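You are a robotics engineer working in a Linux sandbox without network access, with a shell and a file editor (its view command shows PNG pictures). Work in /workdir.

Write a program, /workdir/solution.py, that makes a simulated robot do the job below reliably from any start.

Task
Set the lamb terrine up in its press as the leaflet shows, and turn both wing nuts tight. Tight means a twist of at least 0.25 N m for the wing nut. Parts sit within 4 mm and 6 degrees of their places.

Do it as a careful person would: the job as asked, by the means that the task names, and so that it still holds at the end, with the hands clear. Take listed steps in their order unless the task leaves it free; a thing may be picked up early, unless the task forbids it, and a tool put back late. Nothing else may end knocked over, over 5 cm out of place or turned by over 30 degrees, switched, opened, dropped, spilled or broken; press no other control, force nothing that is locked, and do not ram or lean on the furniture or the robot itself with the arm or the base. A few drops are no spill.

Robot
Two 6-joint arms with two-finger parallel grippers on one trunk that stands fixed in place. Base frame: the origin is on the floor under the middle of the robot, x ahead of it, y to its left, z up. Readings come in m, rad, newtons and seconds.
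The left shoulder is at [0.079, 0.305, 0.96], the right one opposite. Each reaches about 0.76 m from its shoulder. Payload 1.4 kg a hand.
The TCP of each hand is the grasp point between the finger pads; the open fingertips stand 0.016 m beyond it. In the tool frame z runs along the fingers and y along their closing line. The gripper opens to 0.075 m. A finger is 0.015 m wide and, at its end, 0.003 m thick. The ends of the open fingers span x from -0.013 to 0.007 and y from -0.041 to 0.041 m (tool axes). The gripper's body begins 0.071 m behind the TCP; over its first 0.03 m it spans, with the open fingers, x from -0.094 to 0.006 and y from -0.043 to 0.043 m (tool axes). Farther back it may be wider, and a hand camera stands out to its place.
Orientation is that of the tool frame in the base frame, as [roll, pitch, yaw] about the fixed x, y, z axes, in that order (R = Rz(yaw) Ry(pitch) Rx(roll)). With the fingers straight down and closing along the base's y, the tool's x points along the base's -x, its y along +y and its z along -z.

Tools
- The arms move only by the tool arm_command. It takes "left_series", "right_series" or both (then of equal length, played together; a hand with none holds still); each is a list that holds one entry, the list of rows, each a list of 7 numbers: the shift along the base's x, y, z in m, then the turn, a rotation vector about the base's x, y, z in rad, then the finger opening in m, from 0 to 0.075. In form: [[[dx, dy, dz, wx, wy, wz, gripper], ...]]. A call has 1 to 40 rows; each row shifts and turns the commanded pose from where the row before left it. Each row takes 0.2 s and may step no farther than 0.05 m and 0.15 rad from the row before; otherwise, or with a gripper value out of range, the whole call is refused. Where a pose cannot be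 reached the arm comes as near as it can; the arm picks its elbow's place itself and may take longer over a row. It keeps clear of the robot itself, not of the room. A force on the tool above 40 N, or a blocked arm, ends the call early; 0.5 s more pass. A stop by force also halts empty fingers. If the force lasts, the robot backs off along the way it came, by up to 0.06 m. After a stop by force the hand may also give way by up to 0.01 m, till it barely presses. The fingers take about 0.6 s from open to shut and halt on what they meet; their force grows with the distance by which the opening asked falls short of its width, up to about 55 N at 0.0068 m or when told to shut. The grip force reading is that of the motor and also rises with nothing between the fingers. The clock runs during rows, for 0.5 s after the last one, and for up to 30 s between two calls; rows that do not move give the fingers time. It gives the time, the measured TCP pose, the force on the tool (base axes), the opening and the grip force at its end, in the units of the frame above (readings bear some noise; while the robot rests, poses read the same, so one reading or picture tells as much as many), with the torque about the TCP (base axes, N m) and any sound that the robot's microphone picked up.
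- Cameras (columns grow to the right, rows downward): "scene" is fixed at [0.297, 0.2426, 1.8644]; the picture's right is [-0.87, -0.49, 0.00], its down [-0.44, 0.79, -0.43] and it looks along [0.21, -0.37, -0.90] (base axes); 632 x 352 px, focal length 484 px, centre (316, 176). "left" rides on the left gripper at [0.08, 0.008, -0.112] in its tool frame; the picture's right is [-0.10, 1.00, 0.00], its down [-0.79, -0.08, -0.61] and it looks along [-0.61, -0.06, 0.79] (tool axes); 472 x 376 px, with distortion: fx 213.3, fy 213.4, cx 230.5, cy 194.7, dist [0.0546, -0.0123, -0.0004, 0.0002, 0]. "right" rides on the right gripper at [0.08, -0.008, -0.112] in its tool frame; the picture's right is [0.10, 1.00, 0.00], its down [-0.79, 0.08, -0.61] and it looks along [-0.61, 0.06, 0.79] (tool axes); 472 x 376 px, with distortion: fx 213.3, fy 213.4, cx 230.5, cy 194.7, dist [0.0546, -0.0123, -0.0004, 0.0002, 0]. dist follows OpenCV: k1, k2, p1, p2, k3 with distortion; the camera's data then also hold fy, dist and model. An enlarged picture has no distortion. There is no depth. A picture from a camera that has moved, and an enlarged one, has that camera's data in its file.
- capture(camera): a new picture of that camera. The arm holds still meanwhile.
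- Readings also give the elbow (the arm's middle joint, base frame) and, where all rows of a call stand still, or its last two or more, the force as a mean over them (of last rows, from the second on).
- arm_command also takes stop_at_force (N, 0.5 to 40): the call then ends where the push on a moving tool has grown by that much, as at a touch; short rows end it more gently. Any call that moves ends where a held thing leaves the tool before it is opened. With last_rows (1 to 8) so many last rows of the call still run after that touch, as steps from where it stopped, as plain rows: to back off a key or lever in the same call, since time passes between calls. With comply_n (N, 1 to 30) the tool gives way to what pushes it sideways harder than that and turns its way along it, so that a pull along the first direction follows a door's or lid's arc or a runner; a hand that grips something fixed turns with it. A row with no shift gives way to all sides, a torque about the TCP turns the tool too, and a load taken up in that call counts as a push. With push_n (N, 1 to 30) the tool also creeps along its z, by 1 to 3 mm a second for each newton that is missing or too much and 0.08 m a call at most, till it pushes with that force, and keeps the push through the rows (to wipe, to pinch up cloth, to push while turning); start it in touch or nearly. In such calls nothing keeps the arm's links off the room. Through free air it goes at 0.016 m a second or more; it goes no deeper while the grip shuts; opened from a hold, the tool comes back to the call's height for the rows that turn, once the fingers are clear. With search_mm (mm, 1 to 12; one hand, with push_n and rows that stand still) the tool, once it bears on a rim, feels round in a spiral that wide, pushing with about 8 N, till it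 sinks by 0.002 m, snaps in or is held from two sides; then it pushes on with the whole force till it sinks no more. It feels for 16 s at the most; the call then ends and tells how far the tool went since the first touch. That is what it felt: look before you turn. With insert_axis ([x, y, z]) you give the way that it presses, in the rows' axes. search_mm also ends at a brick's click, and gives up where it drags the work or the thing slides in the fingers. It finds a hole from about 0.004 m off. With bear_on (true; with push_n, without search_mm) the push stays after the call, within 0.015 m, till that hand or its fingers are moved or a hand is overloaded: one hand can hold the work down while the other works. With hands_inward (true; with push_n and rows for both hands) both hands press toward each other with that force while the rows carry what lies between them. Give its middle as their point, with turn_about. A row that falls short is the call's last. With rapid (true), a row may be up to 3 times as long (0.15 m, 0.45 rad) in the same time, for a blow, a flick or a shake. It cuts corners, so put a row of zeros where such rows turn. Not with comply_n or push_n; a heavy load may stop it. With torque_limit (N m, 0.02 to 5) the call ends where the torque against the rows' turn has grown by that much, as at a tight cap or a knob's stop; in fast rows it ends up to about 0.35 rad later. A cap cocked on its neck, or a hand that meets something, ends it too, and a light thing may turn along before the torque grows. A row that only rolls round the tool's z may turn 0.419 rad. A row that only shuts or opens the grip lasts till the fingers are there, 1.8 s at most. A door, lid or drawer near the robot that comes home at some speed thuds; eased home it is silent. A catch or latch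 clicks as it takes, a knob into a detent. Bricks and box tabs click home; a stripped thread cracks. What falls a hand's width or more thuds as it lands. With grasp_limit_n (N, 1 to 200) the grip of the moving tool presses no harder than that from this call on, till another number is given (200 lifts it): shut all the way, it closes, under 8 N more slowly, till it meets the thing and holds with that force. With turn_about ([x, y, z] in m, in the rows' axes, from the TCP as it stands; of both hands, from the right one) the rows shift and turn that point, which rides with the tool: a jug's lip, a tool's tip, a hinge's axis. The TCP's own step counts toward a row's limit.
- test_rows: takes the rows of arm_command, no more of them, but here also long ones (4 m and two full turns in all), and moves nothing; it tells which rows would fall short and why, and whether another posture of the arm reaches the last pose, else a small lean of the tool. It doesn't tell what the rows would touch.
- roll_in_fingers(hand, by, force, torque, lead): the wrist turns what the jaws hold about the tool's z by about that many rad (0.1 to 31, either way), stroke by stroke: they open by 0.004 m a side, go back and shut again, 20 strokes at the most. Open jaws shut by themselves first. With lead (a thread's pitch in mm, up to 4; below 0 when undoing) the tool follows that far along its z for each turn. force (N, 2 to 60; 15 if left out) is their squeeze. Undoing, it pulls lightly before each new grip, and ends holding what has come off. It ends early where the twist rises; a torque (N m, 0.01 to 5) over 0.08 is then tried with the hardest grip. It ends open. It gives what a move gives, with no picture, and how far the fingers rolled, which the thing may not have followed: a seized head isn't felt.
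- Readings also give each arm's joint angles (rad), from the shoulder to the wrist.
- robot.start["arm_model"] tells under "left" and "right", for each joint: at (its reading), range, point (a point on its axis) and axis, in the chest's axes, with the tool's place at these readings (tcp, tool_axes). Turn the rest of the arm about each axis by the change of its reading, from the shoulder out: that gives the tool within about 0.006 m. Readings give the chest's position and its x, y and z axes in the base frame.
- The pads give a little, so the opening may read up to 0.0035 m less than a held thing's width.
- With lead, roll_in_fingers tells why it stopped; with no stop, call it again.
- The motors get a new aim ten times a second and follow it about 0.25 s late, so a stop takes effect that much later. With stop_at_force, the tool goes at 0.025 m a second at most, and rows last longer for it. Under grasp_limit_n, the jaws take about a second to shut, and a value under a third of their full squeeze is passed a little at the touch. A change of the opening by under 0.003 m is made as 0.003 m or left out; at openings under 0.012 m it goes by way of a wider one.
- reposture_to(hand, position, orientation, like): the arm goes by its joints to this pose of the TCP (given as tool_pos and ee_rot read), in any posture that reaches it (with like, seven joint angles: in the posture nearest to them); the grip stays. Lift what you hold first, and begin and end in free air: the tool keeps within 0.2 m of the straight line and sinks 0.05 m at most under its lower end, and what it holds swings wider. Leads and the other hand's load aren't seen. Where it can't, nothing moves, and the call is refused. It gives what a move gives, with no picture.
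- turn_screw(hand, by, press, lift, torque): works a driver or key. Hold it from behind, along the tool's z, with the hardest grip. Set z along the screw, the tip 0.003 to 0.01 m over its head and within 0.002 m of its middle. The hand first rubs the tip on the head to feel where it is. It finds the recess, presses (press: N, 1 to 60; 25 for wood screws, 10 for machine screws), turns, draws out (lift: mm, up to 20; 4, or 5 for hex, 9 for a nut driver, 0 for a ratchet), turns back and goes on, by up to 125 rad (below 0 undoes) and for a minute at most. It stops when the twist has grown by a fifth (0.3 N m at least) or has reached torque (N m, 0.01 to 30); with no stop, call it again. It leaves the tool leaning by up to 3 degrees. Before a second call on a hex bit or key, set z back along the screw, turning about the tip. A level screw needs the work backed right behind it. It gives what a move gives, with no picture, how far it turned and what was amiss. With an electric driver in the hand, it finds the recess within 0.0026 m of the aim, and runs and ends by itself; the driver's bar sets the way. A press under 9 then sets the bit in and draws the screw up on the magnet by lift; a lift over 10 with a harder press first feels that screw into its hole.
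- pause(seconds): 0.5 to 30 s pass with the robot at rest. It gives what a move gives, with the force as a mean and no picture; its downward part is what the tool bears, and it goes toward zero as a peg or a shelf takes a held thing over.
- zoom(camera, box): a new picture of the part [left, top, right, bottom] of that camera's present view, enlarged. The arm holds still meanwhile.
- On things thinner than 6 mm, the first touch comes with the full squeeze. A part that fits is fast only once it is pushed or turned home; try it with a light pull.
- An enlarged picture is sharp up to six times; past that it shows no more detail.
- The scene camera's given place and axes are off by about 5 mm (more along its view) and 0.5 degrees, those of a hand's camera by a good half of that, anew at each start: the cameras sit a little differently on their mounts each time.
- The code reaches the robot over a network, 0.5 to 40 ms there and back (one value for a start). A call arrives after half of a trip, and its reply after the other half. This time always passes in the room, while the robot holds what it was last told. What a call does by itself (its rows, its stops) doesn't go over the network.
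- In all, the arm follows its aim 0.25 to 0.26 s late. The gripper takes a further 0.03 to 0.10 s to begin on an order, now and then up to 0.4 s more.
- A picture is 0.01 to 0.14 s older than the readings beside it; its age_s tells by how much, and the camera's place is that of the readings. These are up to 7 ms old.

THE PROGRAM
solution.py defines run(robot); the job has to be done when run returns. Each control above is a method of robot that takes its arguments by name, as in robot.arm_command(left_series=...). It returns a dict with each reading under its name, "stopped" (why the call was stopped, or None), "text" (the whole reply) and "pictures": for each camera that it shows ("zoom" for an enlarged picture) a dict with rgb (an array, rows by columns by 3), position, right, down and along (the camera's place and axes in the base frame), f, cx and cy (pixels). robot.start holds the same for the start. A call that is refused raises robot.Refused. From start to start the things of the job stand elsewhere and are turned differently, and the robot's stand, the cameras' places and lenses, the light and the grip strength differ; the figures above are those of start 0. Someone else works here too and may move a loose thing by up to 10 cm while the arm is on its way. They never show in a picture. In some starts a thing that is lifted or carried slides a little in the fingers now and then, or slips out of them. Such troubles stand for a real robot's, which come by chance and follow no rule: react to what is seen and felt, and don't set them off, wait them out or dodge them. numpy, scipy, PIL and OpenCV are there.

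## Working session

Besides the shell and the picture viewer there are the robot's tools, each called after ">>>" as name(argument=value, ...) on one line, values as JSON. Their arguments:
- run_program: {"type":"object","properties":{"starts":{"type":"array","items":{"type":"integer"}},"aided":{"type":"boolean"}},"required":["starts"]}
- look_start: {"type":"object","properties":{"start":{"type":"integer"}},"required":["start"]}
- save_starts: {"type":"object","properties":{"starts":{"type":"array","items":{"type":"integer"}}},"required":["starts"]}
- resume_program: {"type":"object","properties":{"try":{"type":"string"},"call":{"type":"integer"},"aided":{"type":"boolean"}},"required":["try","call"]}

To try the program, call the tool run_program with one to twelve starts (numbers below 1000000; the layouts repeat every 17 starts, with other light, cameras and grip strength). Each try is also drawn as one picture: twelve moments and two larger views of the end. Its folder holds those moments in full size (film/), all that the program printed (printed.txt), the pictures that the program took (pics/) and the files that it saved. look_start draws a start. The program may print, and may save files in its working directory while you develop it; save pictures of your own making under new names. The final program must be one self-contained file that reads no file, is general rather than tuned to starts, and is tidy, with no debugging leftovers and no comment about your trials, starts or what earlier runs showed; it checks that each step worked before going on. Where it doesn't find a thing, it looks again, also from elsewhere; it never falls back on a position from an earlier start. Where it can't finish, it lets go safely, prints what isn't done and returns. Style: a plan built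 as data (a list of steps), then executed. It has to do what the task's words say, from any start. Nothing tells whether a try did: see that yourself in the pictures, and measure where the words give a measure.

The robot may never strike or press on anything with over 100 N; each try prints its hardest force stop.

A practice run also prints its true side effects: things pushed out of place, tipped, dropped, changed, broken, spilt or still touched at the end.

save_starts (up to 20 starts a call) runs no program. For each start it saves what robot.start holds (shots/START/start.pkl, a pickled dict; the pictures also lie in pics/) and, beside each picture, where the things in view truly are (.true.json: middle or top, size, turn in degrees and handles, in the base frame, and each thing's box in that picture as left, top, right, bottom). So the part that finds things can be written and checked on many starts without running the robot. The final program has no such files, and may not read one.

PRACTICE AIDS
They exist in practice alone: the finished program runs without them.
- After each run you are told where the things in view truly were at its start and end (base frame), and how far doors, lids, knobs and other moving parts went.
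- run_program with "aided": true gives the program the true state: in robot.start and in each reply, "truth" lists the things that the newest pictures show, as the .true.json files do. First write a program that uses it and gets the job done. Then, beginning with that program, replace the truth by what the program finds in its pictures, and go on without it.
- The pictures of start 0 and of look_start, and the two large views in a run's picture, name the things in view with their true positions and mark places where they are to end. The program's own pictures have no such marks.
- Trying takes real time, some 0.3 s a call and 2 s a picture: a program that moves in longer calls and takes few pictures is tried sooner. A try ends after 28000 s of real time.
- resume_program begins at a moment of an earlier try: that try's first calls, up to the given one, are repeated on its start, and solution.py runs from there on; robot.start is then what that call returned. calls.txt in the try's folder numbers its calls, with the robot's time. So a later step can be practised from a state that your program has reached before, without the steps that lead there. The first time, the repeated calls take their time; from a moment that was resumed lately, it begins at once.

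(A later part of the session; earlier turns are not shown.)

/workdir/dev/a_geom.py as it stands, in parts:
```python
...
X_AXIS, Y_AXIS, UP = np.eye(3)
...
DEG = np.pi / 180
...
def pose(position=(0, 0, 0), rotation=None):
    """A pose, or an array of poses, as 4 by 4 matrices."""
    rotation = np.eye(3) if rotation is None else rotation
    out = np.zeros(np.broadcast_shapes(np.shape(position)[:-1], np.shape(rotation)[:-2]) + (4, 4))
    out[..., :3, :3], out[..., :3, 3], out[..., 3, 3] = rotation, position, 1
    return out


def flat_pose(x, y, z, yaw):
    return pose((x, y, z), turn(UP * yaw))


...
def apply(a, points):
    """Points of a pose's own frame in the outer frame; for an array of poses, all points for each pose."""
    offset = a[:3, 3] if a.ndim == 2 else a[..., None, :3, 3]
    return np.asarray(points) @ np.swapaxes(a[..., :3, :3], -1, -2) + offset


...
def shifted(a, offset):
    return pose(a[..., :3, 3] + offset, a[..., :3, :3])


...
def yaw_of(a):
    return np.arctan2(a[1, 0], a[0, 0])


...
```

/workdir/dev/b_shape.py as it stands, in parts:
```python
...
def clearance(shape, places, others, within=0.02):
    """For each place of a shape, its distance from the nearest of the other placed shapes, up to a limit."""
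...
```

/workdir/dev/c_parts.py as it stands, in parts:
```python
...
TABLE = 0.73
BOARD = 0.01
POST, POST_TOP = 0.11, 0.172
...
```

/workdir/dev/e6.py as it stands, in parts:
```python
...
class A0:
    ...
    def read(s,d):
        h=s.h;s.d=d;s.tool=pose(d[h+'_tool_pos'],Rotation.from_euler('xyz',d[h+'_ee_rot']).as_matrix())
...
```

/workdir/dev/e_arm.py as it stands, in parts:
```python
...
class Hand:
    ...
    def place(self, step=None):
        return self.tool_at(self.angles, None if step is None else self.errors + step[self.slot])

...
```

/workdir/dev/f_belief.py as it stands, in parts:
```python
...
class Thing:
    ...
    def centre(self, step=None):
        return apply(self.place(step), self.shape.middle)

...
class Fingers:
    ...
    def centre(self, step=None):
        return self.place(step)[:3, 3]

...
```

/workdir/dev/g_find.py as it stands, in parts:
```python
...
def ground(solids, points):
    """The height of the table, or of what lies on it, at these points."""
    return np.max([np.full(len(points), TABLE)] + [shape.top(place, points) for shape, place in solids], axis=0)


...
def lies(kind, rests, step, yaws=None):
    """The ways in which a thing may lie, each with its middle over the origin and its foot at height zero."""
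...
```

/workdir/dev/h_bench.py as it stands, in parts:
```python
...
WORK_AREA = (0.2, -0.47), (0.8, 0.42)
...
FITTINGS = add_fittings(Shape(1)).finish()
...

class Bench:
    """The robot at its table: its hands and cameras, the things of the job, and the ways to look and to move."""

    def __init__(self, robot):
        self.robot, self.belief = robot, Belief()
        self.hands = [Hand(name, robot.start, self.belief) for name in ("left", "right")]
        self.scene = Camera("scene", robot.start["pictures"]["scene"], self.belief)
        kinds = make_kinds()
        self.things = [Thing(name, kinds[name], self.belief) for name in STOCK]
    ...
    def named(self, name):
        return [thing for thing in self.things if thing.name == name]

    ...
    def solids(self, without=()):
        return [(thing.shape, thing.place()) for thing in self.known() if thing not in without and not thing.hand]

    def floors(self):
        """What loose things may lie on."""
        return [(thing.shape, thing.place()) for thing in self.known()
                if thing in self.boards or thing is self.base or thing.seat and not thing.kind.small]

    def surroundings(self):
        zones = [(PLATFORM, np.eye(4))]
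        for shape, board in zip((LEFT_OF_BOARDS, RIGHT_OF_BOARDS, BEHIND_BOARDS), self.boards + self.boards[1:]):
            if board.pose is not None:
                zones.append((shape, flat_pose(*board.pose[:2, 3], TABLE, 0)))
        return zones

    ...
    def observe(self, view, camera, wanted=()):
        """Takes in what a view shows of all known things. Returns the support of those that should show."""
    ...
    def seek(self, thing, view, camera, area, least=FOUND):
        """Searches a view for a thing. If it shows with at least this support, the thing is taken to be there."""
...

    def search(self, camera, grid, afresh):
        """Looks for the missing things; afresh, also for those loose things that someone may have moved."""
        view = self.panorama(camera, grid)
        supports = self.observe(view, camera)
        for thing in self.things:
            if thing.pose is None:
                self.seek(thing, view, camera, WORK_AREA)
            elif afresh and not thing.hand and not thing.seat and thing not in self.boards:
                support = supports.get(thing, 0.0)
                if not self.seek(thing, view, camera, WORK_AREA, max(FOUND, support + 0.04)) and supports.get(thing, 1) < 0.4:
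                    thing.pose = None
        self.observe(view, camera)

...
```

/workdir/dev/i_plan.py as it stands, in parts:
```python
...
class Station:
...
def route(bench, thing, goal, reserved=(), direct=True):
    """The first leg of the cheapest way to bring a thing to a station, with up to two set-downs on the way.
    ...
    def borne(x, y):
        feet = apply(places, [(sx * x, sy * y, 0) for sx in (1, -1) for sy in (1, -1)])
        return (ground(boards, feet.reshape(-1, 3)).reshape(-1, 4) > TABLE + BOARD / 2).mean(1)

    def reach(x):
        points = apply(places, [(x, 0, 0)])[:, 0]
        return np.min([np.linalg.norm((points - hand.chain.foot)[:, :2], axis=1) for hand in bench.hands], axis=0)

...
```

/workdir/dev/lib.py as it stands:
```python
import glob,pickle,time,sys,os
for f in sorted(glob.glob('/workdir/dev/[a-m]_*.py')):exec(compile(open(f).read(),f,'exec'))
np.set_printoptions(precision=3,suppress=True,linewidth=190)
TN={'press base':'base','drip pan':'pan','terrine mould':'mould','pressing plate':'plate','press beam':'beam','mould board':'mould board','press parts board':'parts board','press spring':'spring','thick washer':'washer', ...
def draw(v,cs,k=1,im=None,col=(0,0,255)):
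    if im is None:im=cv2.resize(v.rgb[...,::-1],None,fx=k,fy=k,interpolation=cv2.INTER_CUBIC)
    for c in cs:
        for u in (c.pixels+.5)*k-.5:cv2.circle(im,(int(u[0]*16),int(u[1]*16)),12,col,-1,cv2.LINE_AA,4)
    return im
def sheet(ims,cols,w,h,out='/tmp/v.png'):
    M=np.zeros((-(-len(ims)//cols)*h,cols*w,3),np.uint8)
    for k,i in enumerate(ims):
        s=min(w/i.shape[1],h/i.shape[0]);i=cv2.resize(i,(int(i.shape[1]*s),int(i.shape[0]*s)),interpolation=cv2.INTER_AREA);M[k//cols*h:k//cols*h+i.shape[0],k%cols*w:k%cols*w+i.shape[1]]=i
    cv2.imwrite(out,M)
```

```bash
cd /workdir/dev; cat i_plan.py t4.py t3.py /tmp/q.py
```

```text
# ---------------------------------------------------------------- planning

# For each part: how high it sits above the foot of the base, and how far above that it meets its guides.
SEATS = {"pan": (0.022, 0.006), "mould": (0.024, 0.003), "plate": (0.07, 0.014), "beam": (0.106, 0.066),
         "spring": (0.122, 0.05), "washer": (0.152, 0.02), "nut": (0.155, 0.017)}
HOVER = 0.04
STILL = np.eye(4)
# A move is a pair of poses: the tool is moved by the first in the base frame and by the second in its own.
TAKING = [(STILL, STILL), (STILL, pose(-UP * HOVER)), (pose(UP * HOVER), STILL), (STILL, pose(-UP * HOVER / 2))]


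class Station:
    """A place at which a thing is taken or put, with the price of doing so by each hand, variant and grasp."""

    def __init__(self, hands, kind, grasps, place, moves, obstacles, skews=(), rocks=(), symmetries=None):
        self.hands, self.grasps, self.place, self.moves, self.obstacles = hands, grasps, place, moves, obstacles
        self.symmetries = kind.symmetries if symmetries is None else symmetries
        slacks = np.array([ORIGIN] + [axis * sign * angle * DEG for axis, angles in ((X_AXIS, skews), (Y_AXIS, rocks))
                                      for angle in angles for sign in (1, -1)])
        holds = np.array([grasp.tool for grasp in grasps])
        pivots = pose(np.array([grasp.pinch for grasp in grasps]))
        holds = holds @ pivots @ pose(ORIGIN, Rotation.from_rotvec(slacks).as_matrix())[:, None] @ inverse(pivots)
        self.tools = (place @ self.symmetries[:, None, None] @ holds).reshape(-1, len(grasps), 4, 4)
        hull = gripper_shape(round(grasps[0].opening / MM)).hull
        above = (self.tools[..., 2, :3] @ hull.T).min(-1) + self.tools[..., 2, 3] > TABLE + MM
        slack_prices = np.tile(np.linalg.norm(slacks * [4, 2.5, 0], axis=1), len(self.symmetries))[:, None]
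        self.prices = np.array([slack_prices + self.reach_prices(hand, above) for hand in hands])
        self.checked = np.zeros(len(grasps), bool)

    def reach_prices(self, hand, usable):
        distances = np.linalg.norm((self.tools[..., :3, 3] - hand.chain.foot)[..., :2], axis=-1)
        margins = np.where(usable & (distances < 0.8), np.inf, 0)
        for outer, inner in self.moves:
            open_ = margins > 0.04
            margins[open_] = np.minimum(margins[open_], hand.postures(outer @ self.tools[open_] @ inner)[1])
        return np.where(margins > 0.04, 0.7 * np.exp(-(np.maximum(margins, 0) - 0.04) / 0.06) + distances, np.inf)

    def check(self, grasp):
        """Adds the price of coming near to other things with this grasp."""
        variants = np.flatnonzero(np.isfinite(self.prices[:, :, grasp]).any(0))
        tools = np.concatenate([outer @ self.tools[variants, grasp] @ inner for outer, inner in self.moves])
        gripper = round(self.grasps[grasp].opening / MM)
        tips, body = (clearance(shape, tools, self.obstacles, 0.015).reshape(len(self.moves), -1).min(0)
                      for shape in (gripper_shape(gripper, False), gripper_shape()))
        price = 0.6 * np.maximum(0, 1 - tips / 0.006) ** 2 + (1 - body / 0.015) ** 2
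        self.prices[:, variants, grasp] += np.where((tips > MM) & (body > 2 * MM), price, np.inf)
        self.checked[grasp] = True

    def table(self):
        """The price for each hand and grasp."""
        return self.prices.min(1)

    def best(self):
        """The cheapest hand and grasp, by their numbers, or None."""
        while True:
            table = self.table() + [grasp.cost for grasp in self.grasps]
            hand, grasp = np.unravel_index(table.argmin(), table.shape)
            if not np.isfinite(table[hand, grasp]):
                return None
            if self.checked[grasp]:
                return hand, grasp
            self.check(grasp)

    def choice(self, hand, grasp):
        """The best tool pose for this hand and grasp, and the symmetry of the thing that goes with it."""
        variant = self.prices[hand, :, grasp].argmin()
        return self.tools[variant, grasp], self.symmetries[variant * len(self.symmetries) // len(self.tools)]


def seat_place(base, name, side=0):
    return base @ pose((side * POST, 0, SEATS[name][0]))


def seat_station(hands, thing, grasps, place, obstacles):
    """Where a part goes down into its seat; a nut also has to be turned by half a turn at a time."""
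    moves = [(pose(UP * rise), STILL) for rise in np.linspace(SEATS[thing.name][1] + 0.015, 0, 4)]
    symmetries = thing.kind.symmetries
    if thing.name == "nut":
        symmetries = np.array([turned(UP * yaw) for yaw in np.arange(0, 360, 10) * DEG])
        moves += [(pose(UP * rise) @ turned(-UP * angle * DEG, place[:3, 3]), STILL)
                  for angle in (185, 90, 45, 135) for rise in (0.02, 0)]
    return Station(hands, thing.kind, grasps, place, moves, obstacles, symmetries=symmetries)


def press_before(bench, site, name):
    """The base at a site, with the parts that come before the named one."""
    earlier = list(SEATS)[:list(SEATS).index(name)]
    return [(bench.base.shape, site)] + [(bench.named(part)[0].shape, seat_place(site, part, side)) for part in earlier
                                         for side in ((1, -1) if len(bench.named(part)) > 1 else (0,))]


def spots(bench, thing, reserved):
    """Free places at which the thing may be set down."""
    kind, tops = thing.kind, []
    for board in bench.boards:
        half = board.shape.high[:2] - 0.015
        grid = np.meshgrid(np.linspace(-half[0], half[0], 13), np.linspace(-half[1], half[1], 17), BOARD)
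        tops.append(apply(board.place(), np.stack(grid, -1).reshape(-1, 3)))
    tops = np.vstack(tops)
    boards = bench.floors()[:2]
    others = bench.solids([thing, *bench.boards]) + reserved + [(FITTINGS, boards[1][1])] + bench.surroundings()
    rests = kind.rests if thing.name == "nut" else kind.rests[:1]
    found = []
    for lie in lies(kind, rests, (30 if kind.small else 22.5) * DEG):
        places = shifted(lie, tops)
        feet = apply(places, kind.shape.middle + (kind.shape.hull - kind.shape.middle) * (1.3 if kind.small else 0.8))
        places = places[(ground(boards, feet.reshape(-1, 3)).reshape(len(places), -1) > TABLE + BOARD / 2).all(1)]
        free = clearance(kind.shape, places, others, 0.04)
        for _ in range(10 if len(rests) > 1 else 14):
            if len(free) and free.max() > 0.012:
                found.append((places[free.argmax()], 0.5 * (1 - free.max() / 0.04)))
                free[np.linalg.norm(places[:, :2, 3] - found[-1][0][:2, 3], axis=1) < 0.055] = 0
    beam = bench.named("beam")[0]
    if kind.small and beam.seat:
        top = flat_pose(*beam.centre() + UP * 0.008, yaw_of(beam.place()))
        found += [(top @ pose(X_AXIS * x) @ lie, 0.2) for x in (-0.05, 0, 0.05) for lie in lies(kind, rests[:1], 30 * DEG)]
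    return found


def route(bench, thing, goal, reserved=(), direct=True):
    """The first leg of the cheapest way to bring a thing to a station, with up to two set-downs on the way.

    Returns the hand, the grasp, its tool pose and symmetry, and the place to go to (None for the goal itself)."""
    kind, obstacles = thing.kind, bench.obstacles([thing])
    start = Station(bench.hands, kind, kind.grasps, thing.place(), TAKING, obstacles, kind.skews)
    costs = np.array([grasp.cost for grasp in kind.grasps])
    stops = []

    def cheapest():
        while True:
            tables = [goal.table() + costs]
            if stops:
                puts, takes = (np.array([stop[k].table() for stop in stops]) for k in (0, 1))
                puts += np.array([stop[2] for stop in stops])[:, None, None] + 1.0 + costs
                onward = []
                for _ in range(2):
                    onward.append((takes + tables[-1]).reshape(len(stops), -1))
                    tables.append((puts + onward[-1].min(1)[:, None, None]).min(0))
            totals = (start.table() + np.array(tables)).reshape(len(tables), -1)
            totals[0] += 0 if direct else np.inf
            count, hold = np.unravel_index(totals.argmin(), totals.shape)
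            if not np.isfinite(totals[count, hold]):
                return np.inf, None
            visits = [(start, divmod(hold, len(costs)))]
            for level in range(count - 1, -1, -1):
                stop = (puts[(slice(None), *visits[-1][1])] + onward[level].min(1)).argmin()
                visits += [(stops[stop][0], visits[-1][1]), (stops[stop][1], divmod(onward[level][stop].argmin(), len(costs)))]
            visits.append((goal, visits[-1][1]))
            unchecked = [(station, grasp) for station, (_, grasp) in visits if not station.checked[grasp]]
            if not unchecked:
                return totals[count, hold], visits
            for station, grasp in unchecked:
                station.check(grasp)

    price, visits = cheapest()
    if price > 3.5 and start.best():
        for place, crowding in spots(bench, thing, list(reserved)):
            upright = place[2, 2] > 0.9
            stops.append([Station(bench.hands, kind, kind.grasps, place, TAKING, obstacles + list(reserved), kind.skews, rocks)
                          for rocks in (kind.rocks if upright else (), ())] + [crowding])
        price, visits = cheapest()
    if visits is None:
        raise Trouble(f"there is no way to bring the {thing.name} to its place")
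    hand, grasp = visits[0][1]
    return bench.hands[hand], kind.grasps[grasp], *start.choice(hand, grasp), None if len(visits) == 2 else visits[1][0].place


def plan_carry(bench, site, without=()):
    """The poses through which both hands carry the base to a site, and each hand's tool pose in the base's frame."""
    base, start = bench.base, bench.base.place()
    obstacles = bench.obstacles([base, *without])
    site = min(site @ base.kind.symmetries, key=lambda place: np.linalg.norm(difference(place, start)))
    for lift in np.arange(0.04, 0.11, 0.005):
        top_a, top_b = (flat_pose(*place[:2, 3], TABLE + lift, yaw_of(place)) for place in (start, site))
        across = line(top_a, top_b, 0.03)
        if clearance(base.shape, across, obstacles, 0.03).min() > 0.022:
            break
    path = np.array([start, top_a, *across, site])
    moves = [(place @ inverse(start), inner) for place in (start, site) for inner in (STILL, pose(-UP * HOVER))]
    moves += [(place @ inverse(start), STILL) for place in path[1:-1]]
    holds = {}
    for hand in bench.hands:
        symmetry = base.kind.symmetries[[int(hand.side * start[1, 0] < 0)]]
        station = Station([hand], base.kind, base.kind.grasps, start, moves, obstacles, symmetries=symmetry)
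        best = station.best()
        if best is None:
            return None
        holds[hand] = inverse(start) @ station.choice(*best)[0]
    return path, holds


def choose_site(bench):
    """A place on the boards at which the press can be built, the things that have to leave first, and the room to keep."""
    base, boards = bench.base, bench.floors()[:2]
    middle = (bench.boards[0].centre() + bench.boards[1].centre()) / 2
    places = np.array([flat_pose(middle[0] + x, middle[1] + y, TABLE + BOARD, (90 + yaw) * DEG) for x, y, yaw in
                       itertools.product(np.arange(-0.085, 0.08, 0.01), np.arange(-0.18, 0.2, 0.015), range(-24, 25, 8))])

    def borne(x, y):
        feet = apply(places, [(sx * x, sy * y, 0) for sx in (1, -1) for sy in (1, -1)])
        return (ground(boards, feet.reshape(-1, 3)).reshape(-1, 4) > TABLE + BOARD / 2).mean(1)

    def reach(x):
        points = apply(places, [(x, 0, 0)])[:, 0]
        return np.min([np.linalg.norm((points - hand.chain.foot)[:, :2], axis=1) for hand in bench.hands], axis=0)

    places = places[(borne(0.1, 0.03) == 1) & (np.maximum(reach(POST), reach(-POST)) < 0.46)]
    places = places[clearance(base.shape, places, [(FITTINGS, boards[1][1])] + bench.surroundings()) > 0.01]
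    loose = [thing for thing in bench.things[3:] if not thing.seat]
    gaps = np.array([clearance(base.shape, places, [(thing.shape, thing.place())], 0.03) for thing in loose])
    prices = np.array([0.7 if thing.kind.small else 1.0 for thing in loose]) @ np.where(gaps < 0.014, 1, 0.5 - gaps / 0.06)
    prices += sum(15 * np.maximum(0, reach(x) - 0.42) for x in (POST, -POST, 0)) + 0.4 * (1 - borne(0.115, 0.05))
    prices += 2 * np.abs(places[:, 0, 0] - base.place()[0, 0] * np.sign(base.place()[1, 0]))
    for _ in range(25):
        if not np.isfinite(prices).any():
            break
        site, blocking = places[prices.argmin()], gaps[:, prices.argmin()] < 0.014
        prices[np.linalg.norm(apply(places, base.shape.hull) - apply(site, base.shape.hull), axis=2).max(1) < 0.025] = np.inf
        movers = [thing for thing, blocks in zip(loose, blocking) if blocks]
        carry = plan_carry(bench, site, movers)
        if carry and all(seat_station(bench.hands, thing, thing.kind.grasps, seat_place(site, thing.name, side),
                                      press_before(bench, site, thing.name)).best() for thing, side in turns(bench)):
            for thing in loose:
                obstacles = bench.obstacles([thing, base, *movers]) + press_before(bench, site, thing.name)
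                if thing not in movers and not Station(bench.hands, thing.kind, thing.kind.grasps, thing.place(), TAKING,
                                                       obstacles, thing.kind.skews).best():
                    movers.append(thing)
            path, holds = carry
            room = [(base.shape, place) for place in path[1:]]
            room += [(gripper_shape(45), place @ hold) for place in path[-2:] for hold in holds.values()]
            return site, movers, room
    raise Trouble("there is no site for the base within reach")


def turns(bench):
    """Each part with the side of the base that it goes to."""
    return [(thing, side) for name in SEATS for thing, side in zip(bench.named(name), (1, -1) if name in STOCK[7:] else (0,))]


# offline planner test: things are teleported
exec(open('/workdir/dev/lib.py').read())
class R:pass
def lean(T):return np.degrees(np.arccos(-T[2,2]))
def draw_top(b,extra=()):
    im=np.full((420,400,3),255,np.uint8)
    for sh,p in b.surroundings()+b.solids()+list(extra):
        for c,_ in sh.solids:
            q=apply(p,c);uv=np.c_[200-q[:,1]*450,400-(q[:,0]-.1)*550];cv2.polylines(im,[cv2.convexHull(uv.astype(np.int32))],True,(0,0,255) if any(p is e[1] for e in extra) else (90,90,90),1)
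    return im
ims=[]
for n in map(int,sys.argv[1].split(',')):
    D=pickle.load(open(f'/workdir/lay/{n}.pkl','rb'));r=R();r.start=D['start'];b=Bench(r);t0=time.time()
    for t,(nm,p) in zip(b.things,D['things']):t.pose=p
    for h in b.hands:h.set_reading(h.rest)
    out=f'{n}:'
    def leg(t,side,site,room,direct):
        global out
        goal=seat_station(b.hands,t,t.kind.grasps,seat_place(site,t.name,side),press_before(b,site,t.name)+b.surroundings() if not direct else b.obstacles([t]))
        h,g,T,sym,spot=route(b,t,goal,room,direct);out+=' %s%.0f'%(h.name[0].upper(),lean(T))
        if spot is None:
            gi=t.kind.grasps.index(g);out+='>%.0f'%lean(goal.choice(b.hands.index(h),gi)[0]);t.pose=goal.place;t.seat=True
        else:t.pose=spot;out+='>'+('lie' if spot[2,2]<.5 else 'beam' if spot[2,3]>.8 else 'up')
    try:
        site,movers,room=choose_site(b);out+=' site %.3f %.3f %.0f (%.0fs)'%(*site[:2,3],yaw_of(site)/DEG-90,time.time()-t0);ims.append(draw_top(b,[(b.base.shape,site)]))
        for t,side in turns(b):
            if t in movers:out+=' | park '+t.name;leg(t,side,site,room+press_before(b,site,t.name),False)
        c=plan_carry(b,site);out+=' | carry %.0f '%((c[0][1][2,3]-TABLE)*1e3)+str([round(lean(c[0][0]@h)) for h in c[1].values()]);b.base.pose=c[0][-1];ims.append(draw_top(b))
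        for t,side in turns(b):
            out+=' | '+t.name
            for _ in range(4):
                if not t.seat:leg(t,side,b.base.pose,[],True)
    except (Trouble,TypeError) as e:out+=' !!!! '+str(e)
    print(out,'%.0fs'%(time.time()-t0),flush=True)
pickle.dump(ims,open('/tmp/top%s.pkl'%sys.argv[1].split(',')[0],'wb'))
# offline: make state.pkl for the survey runs (layouts 0-11)
exec(open('/workdir/dev/lib.py').read())
class R:pass
for f in sorted(glob.glob('/workdir/runs/008*/survey.pkl'))[int(sys.argv[1])::2]:
    D=pickle.load(open(f,'rb'));r=R();r.start=D['start'];b=Bench(r);t0=time.time()
    for h in b.hands:h.set_reading(h.rest)
    cast=b.scene.cast=View(*pinhole(D['wide'])).white();v=View(*mosaic(D['wide'],[p for _,p in D['tiles']],4),cast)
    b.panorama=lambda c,g:v;b.search(b.scene,4,True)
    off=np.median([t.centre()-x['centre'] for t in b.things[2:7] for x in D['start']['truth']+D['truth'] if TN.get(x['name'])==t.name],0)*[1,1,0]
    print(f,time.time()-t0,[t.name for t in b.things if t.pose is None],off*1e3)
    pickle.dump(dict(things=[(t.name,shifted(t.pose,-off)) for t in b.things],start=D['start']),open('/workdir/lay/%d.pkl'%(int(f[-13:-11])%17),'wb'))
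src=open('/workdir/dev/t4.py').read();exec(src[:src.index('ims=[]')]);ims=[]
for n in range(17):
    D=pickle.load(open(f'/workdir/lay/{n}.pkl','rb'));r=R();r.start=D['start'];b=Bench(r)
    for t,(nm,p) in zip(b.things,D['things']):t.pose=p
    for h in b.hands:h.set_reading(h.rest)
    try:
        site,movers,room=choose_site(b);t=b.named('mould')[0];sp=spots(b,t,room+press_before(b,site,'mould'));print(n,[m.name for m in movers],len(sp))
        im=draw_top(b,[(b.base.shape,site)]+[(t.shape,p) for p,_ in sp[:2]])
    except Trouble:im=draw_top(b)
    cv2.putText(im,str(n),(5,25),0,.9,(0,0,0),2);ims.append(im[40:370])
sheet(ims,5,400,330)
```

View /tmp/v.png

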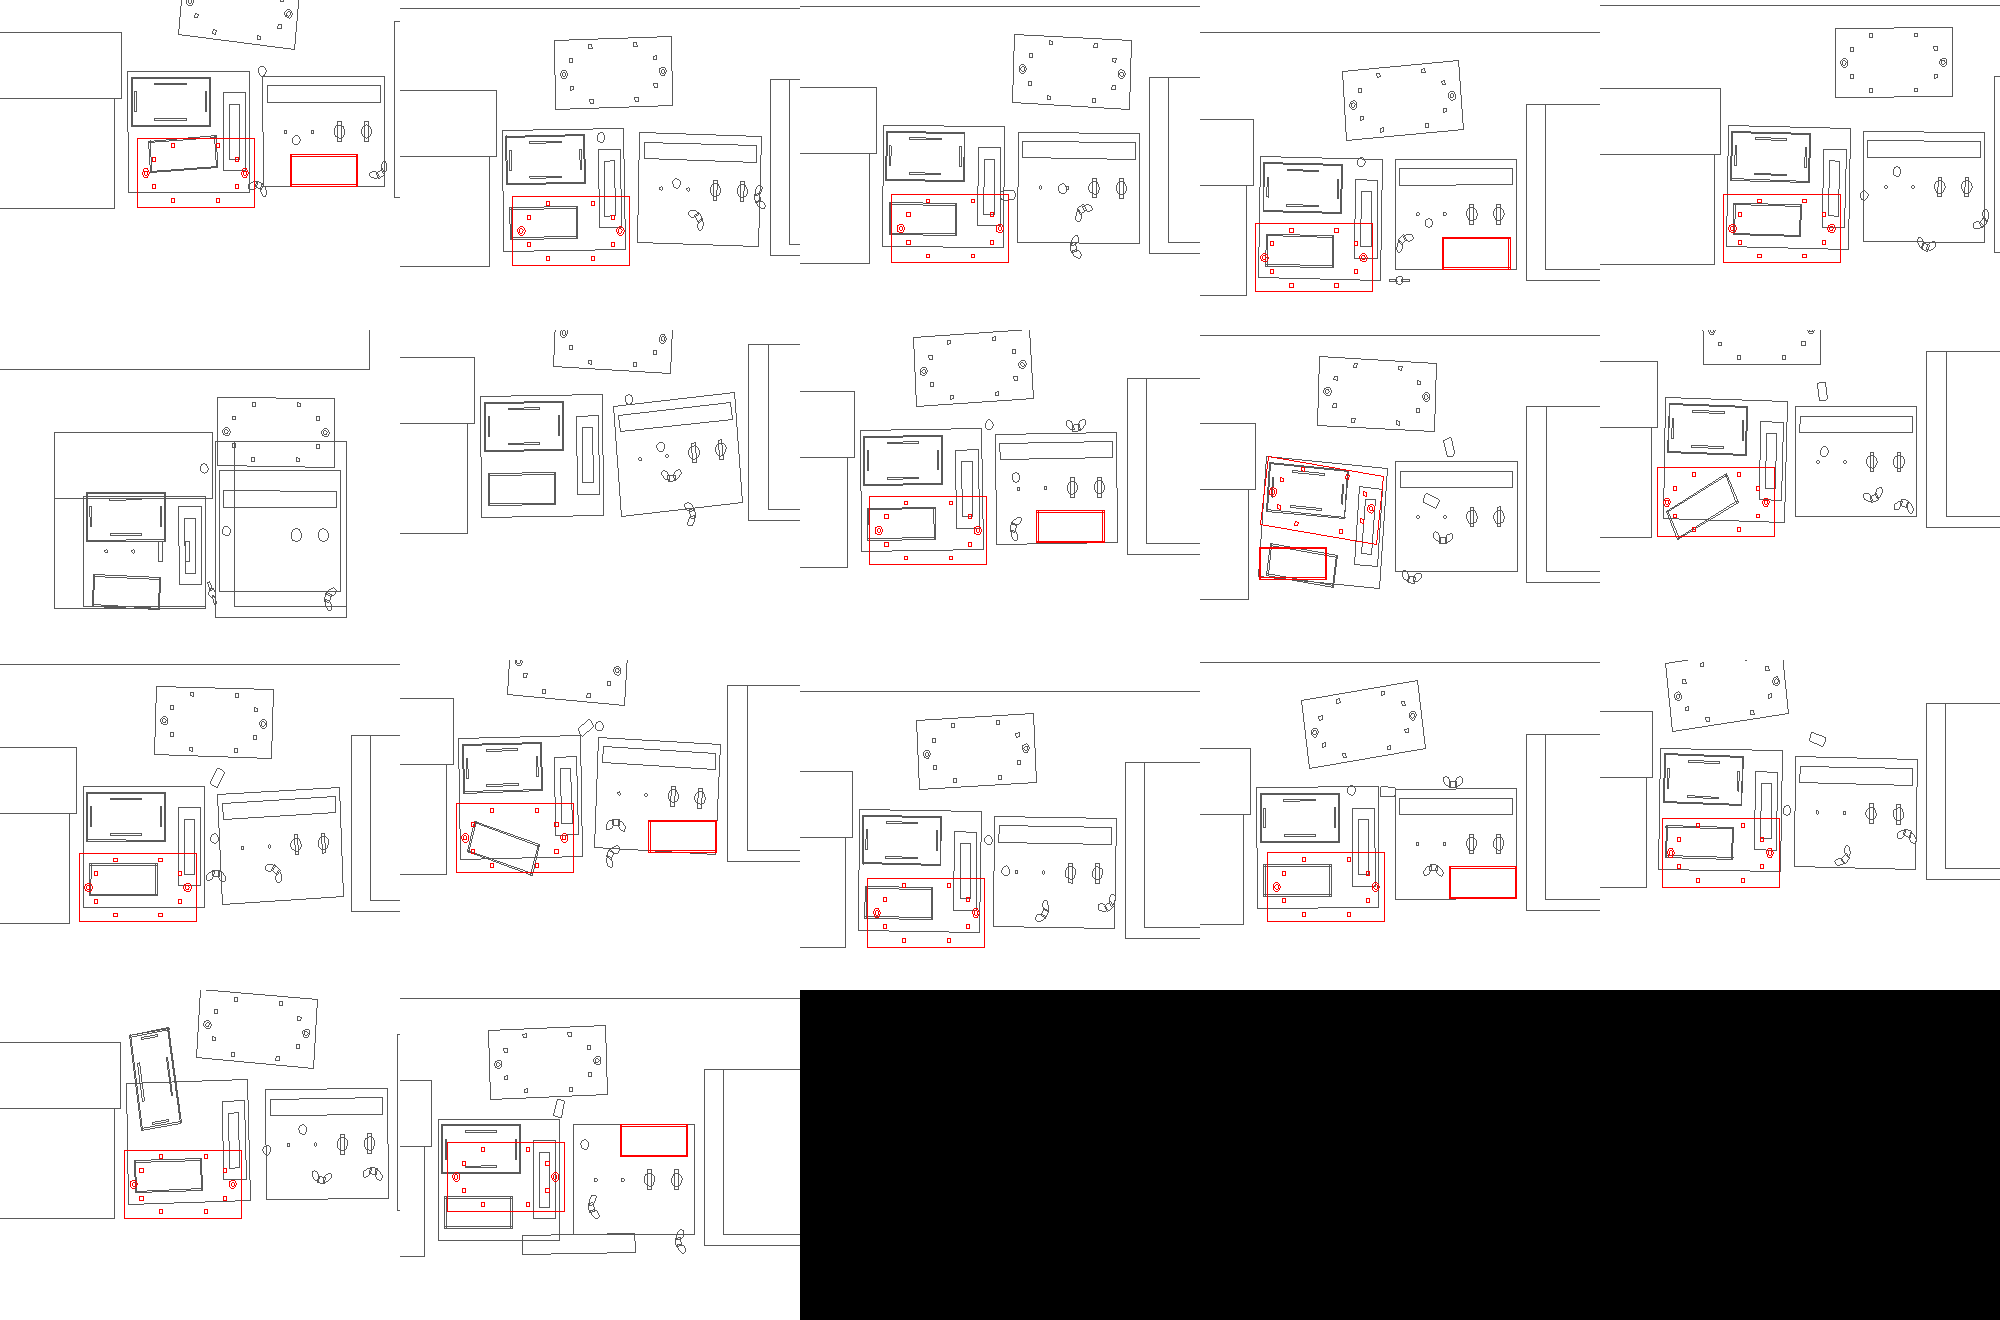

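```bash
cd /workdir; ls runs | tail -8; ls runs/$(ls runs | tail -1); cat dev/mont.py dev/r1.py; python - <<'E'
import json
for t in json.load(open('/workdir/shots/0/pics/000_scene.true.json')): print(t)
E
```

```text
008_start26
008_start27
008_start28
009_start29
009_start30
009_start31
009_start32
009_start33
calls.txt
film
film.png
log.txt
pics
printed.txt
see001.jpg
see002.jpg
see003.jpg
see004.jpg
see005.jpg
see006.jpg
see007.jpg
see008.jpg
solution.py
state.pkl
import sys,cv2,glob,numpy as np,os
def mont(files,out,cols=3,w=None):
    I=[]
    for f in files:
        im=cv2.imread(f)
        if w: im=cv2.resize(im,(w,int(im.shape[0]*w/im.shape[1])),interpolation=cv2.INTER_AREA)
        cv2.putText(im,os.path.basename(f)[:-4],(3,14),0,0.5,(0,255,255),1);I.append(im)
    H=max(i.shape[0] for i in I);W=max(i.shape[1] for i in I);r=-(-len(I)//cols)
    M=np.zeros((r*H,cols*W,3),np.uint8)
    for k,i in enumerate(I):M[k//cols*H:k//cols*H+i.shape[0],k%cols*W:k%cols*W+i.shape[1]]=i
    cv2.imwrite(out,M)
if __name__=='__main__':
    mont(sys.argv[3:],'/tmp/v.png',int(sys.argv[1]),int(sys.argv[2]) or None)
def run(robot):
    b=Bench(Spy(robot));b.survey()
    b.robot.capture(camera='scene')
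    for t in b.things:say(t.name,t.centre()*1e3,versus(t),'doubt',[round(b.belief.doubt(t,h)*1e3,1) for h in b.hands])
    for h in b.hands:say(h.name,h.errors[:6]/DEG,difference(h.camera.pose,h.camera.mount)*1e3)
    dump(b,'state.pkl')
time_s
things
```

```bash
cd /workdir/dev; python - <<'E'
s=open('i_plan.py').read()
a=s.index('def spots(');b=s.index('def route(')
s=s[:a]+'''def reach(bench, points):
    """How far the points lie from the nearer arm."""
    return np.min([np.linalg.norm((points - hand.chain.foot)[..., :2], axis=-1) for hand in bench.hands], axis=0)


def spots(bench, thing, reserved):
    """Free places on the boards and behind them at which the thing may be set down, each with its price."""
    kind, boards = thing.kind, bench.floors()[:2]
    middle = (bench.boards[0].centre() + bench.boards[1].centre()) / 2
    grid = np.meshgrid(np.arange(-0.09, 0.1 if kind.small else 0.26, 0.0125), np.arange(-0.3, 0.3, 0.015), 0.0)
    tops = np.stack(grid, -1).reshape(-1, 3) + middle
    tops[:, 2] = ground(boards, tops)
    others = bench.solids([thing, *bench.boards]) + reserved + [(FITTINGS, boards[1][1])] + bench.surroundings()
    rests = kind.rests if thing.name == "nut" else kind.rests[:1]
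    found = []
    for lie in lies(kind, rests, (30 if kind.small else 22.5) * DEG):
        places = shifted(lie, tops)
        feet = apply(places, kind.shape.middle + (kind.shape.hull - kind.shape.middle) * (1.3 if kind.small else 0.55))
        on_board = (ground(boards, feet.reshape(-1, 3)).reshape(len(places), -1) > TABLE + BOARD / 2).all(1)
        places = places[on_board | (tops[:, 0] > middle[0]) & (clearance(kind.shape, places, boards) > 0.01)]
        free = clearance(kind.shape, places, others, 0.04)
        prices = np.where(free > 0.012, 0.5 * (1 - free / 0.04), np.inf)
        ranks = prices + 3 * np.maximum(0, reach(bench, places[:, :3, 3]) - 0.45)
        for _ in range(10):
            if np.isfinite(ranks).any():
                found.append((places[ranks.argmin()], prices[ranks.argmin()]))
                ranks[np.linalg.norm(places[:, :2, 3] - found[-1][0][:2, 3], axis=1) < 0.055] = np.inf
    beam = bench.named("beam")[0]
    if kind.small and beam.seat:
        top = flat_pose(*beam.centre() + UP * 0.008, yaw_of(beam.place()))
        found += [(top @ pose(X_AXIS * x) @ lie, 0.2) for x in (-0.05, 0, 0.05) for lie in lies(kind, rests[:1], 30 * DEG)]
    return found


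'''+s[b:]
s=s.replace('''    def reach(x):
        points = apply(places, [(x, 0, 0)])[:, 0]
        return np.min([np.linalg.norm((points - hand.chain.foot)[:, :2], axis=1) for hand in bench.hands], axis=0)

    places = places[(borne(0.1, 0.03) == 1) & (np.maximum(reach(POST), reach(-POST)) < 0.46)]
''','''    def reaches():
        return reach(bench, apply(places, [(x, 0, 0) for x in (POST, -POST, 0)]))

    places = places[(borne(0.09, 0.015) == 1) & (reaches().max(1) < 0.47)]
''').replace('''    prices += sum(15 * np.maximum(0, reach(x) - 0.42) for x in (POST, -POST, 0)) + 0.4 * (1 - borne(0.115, 0.05))
''','''    prices += 15 * np.maximum(0, reaches() - 0.42).sum(1) + 0.4 * (1 - borne(0.115, 0.05)) + 1.5 * (1 - borne(0.1, 0.03))
''').replace('np.arange(-0.085, 0.08, 0.01)','np.arange(-0.095, 0.08, 0.01)')
open('i_plan.py','w').write(s)
s=open('h_bench.py').read()
s=s.replace('''        supports = self.observe(view, camera)
        for thing in self.things:
            if thing.pose is None:
                self.seek(thing, view, camera, WORK_AREA)
            elif afresh and not thing.hand and not thing.seat and thing not in self.boards:''','''        supports = self.observe(view, camera)
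        if any(board.pose is None for board in self.boards):
            self.seek_boards(view, camera)
        for thing in self.things[2:]:
            if thing.pose is None:
                self.seek(thing, view, camera, WORK_AREA)
            elif afresh and not thing.hand and not thing.seat:''')
s=s.replace('''    def search(self, camera, grid, afresh):''','''    def seek_boards(self, view, camera):
        """The boards look alike; the mould board is the left one."""
        if all([board.pose is not None or self.seek(board, view, camera, WORK_AREA) for board in self.boards]):
            middles = [board.centre() for board in self.boards]
            if middles[0][1] < middles[1][1]:
                self.boards[0].pose = self.boards[1].pose = None
                for board, middle in zip(self.boards, middles[::-1]):
                    self.seek(board, view, camera, area_round(middle, 0.05))

    def search(self, camera, grid, afresh):''')
s=s.replace('''class Bench:''','''def area_round(point, half):
    return point[:2] - half, point[:2] + half


class Bench:''')
open('h_bench.py','w').write(s)
E
export OMP_NUM_THREADS=1 OPENBLAS_NUM_THREADS=1
sed -e "s#sorted(glob.glob('/workdir/runs/008\*/survey.pkl'))\[int(sys.argv\[1\])::2\]#['/workdir/runs/008_start22/survey.pkl']#" t3.py > /tmp/t3b.py; python /tmp/t3b.py
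(python t4.py 0,2,4,6,8,10,12,14,16 > /tmp/a.txt 2>&1 &  python t4.py 1,3,5,7,9,11,13,15 > /tmp/b.txt 2>&1; wait); cat /tmp/a.txt /tmp/b.txt
```

```text
/workdir/runs/008_start22/survey.pkl 33.68976640701294 ['mould board', 'parts board'] [-11.326   5.665  -0.   ]
0: site 0.420 0.025 0 (1s) | park mould R30>up | park plate R40>up | park nut !!!! there is no way to bring the nut to its place 18s
2: site 0.339 0.110 0 (1s) | park mould L0>up | park plate !!!! there is no way to bring the plate to its place 21s
4: site 0.339 0.040 0 (1s) | park mould !!!! there is no way to bring the mould to its place 16s
6: site 0.432 0.037 0 (2s) | park mould !!!! there is no way to bring the mould to its place 12s
8: site 0.445 0.173 -8 (1s) | park pan R40>up | park plate R20>up | park nut !!!! there is no way to bring the nut to its place 21s
10: site 0.341 0.138 0 (2s) | park mould !!!! there is no way to bring the mould to its place 13s
12: site 0.295 0.163 0 (2s) | park mould R40>up | park plate L10>up | carry 65 [45, 60] | pan L10>10 | mould R10>10 | plate L20>20 | beam R20>20 | spring L0>0 | spring L10>10 | washer L30>30 | washer R0>0 | nut R20>beam L0>0 | nut R20>beam L10>10 38s
14: site 0.404 0.192 0 (1s) | park mould !!!! there is no way to bring the mould to its place 4s
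16: site 0.415 0.210 0 (1s) | park pan !!!! there is no way to bring the pan to its place 11s
1: site 0.335 0.065 0 (2s) | park mould R20>up | park plate R30>up | carry 65 [45, 55] | pan L10>10 | mould R0>0 | plate R32>30 | beam R10>10 | spring L40>40 | spring R20>20 | washer R30>30 | washer R0>0 | nut R19>beam L10>10 | nut R1>lie R30>up R10>10 44s
3: site 0.286 0.191 0 (2s) | park mould L10>up | park plate R20>up | carry 95 [45, 55] | pan L10>10 | mould L10>10 | plate L20>20 | beam L20>20 | spring L0>0 | spring L0>0 | washer L30>30 | washer R10>10 | nut L10>10 | nut L21>beam L10>10 37s
5: !!!! there is no site for the base within reach 1s
7: site 0.390 0.159 0 (1s) | park mould L20>up | park plate R40>up | park nut !!!! there is no way to bring the nut to its place 21s
9: site 0.441 0.186 0 (1s) | park mould !!!! there is no way to bring the mould to its place 10s
11: site 0.431 0.190 0 (1s) | park mould !!!! there is no way to bring the mould to its place 11s
13: site 0.342 0.164 0 (1s) | park mould !!!! there is no way to bring the mould to its place 11s
15: site 0.401 0.037 0 (1s) | park mould !!!! there is no way to bring the mould to its place 9sTraceback (most recent call last):
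  File "/tmp/t3b.py", line 11, in <module>
    pickle.dump(dict(things=[(t.name,shifted(t.pose,-off)) for t in b.things],start=D['start']),open('/workdir/lay/%d.pkl'%(int(f[-13:-11])%17),'wb'))
                                     ~~~~~~~^^^^^^^^^^^^^
  File "/workdir/dev/a_geom.py", line 71, in shifted
    return pose(a[..., :3, 3] + offset, a[..., :3, :3])
                ~^^^^^^^^^^^^
TypeError: 'NoneType' object is not subscriptable
```

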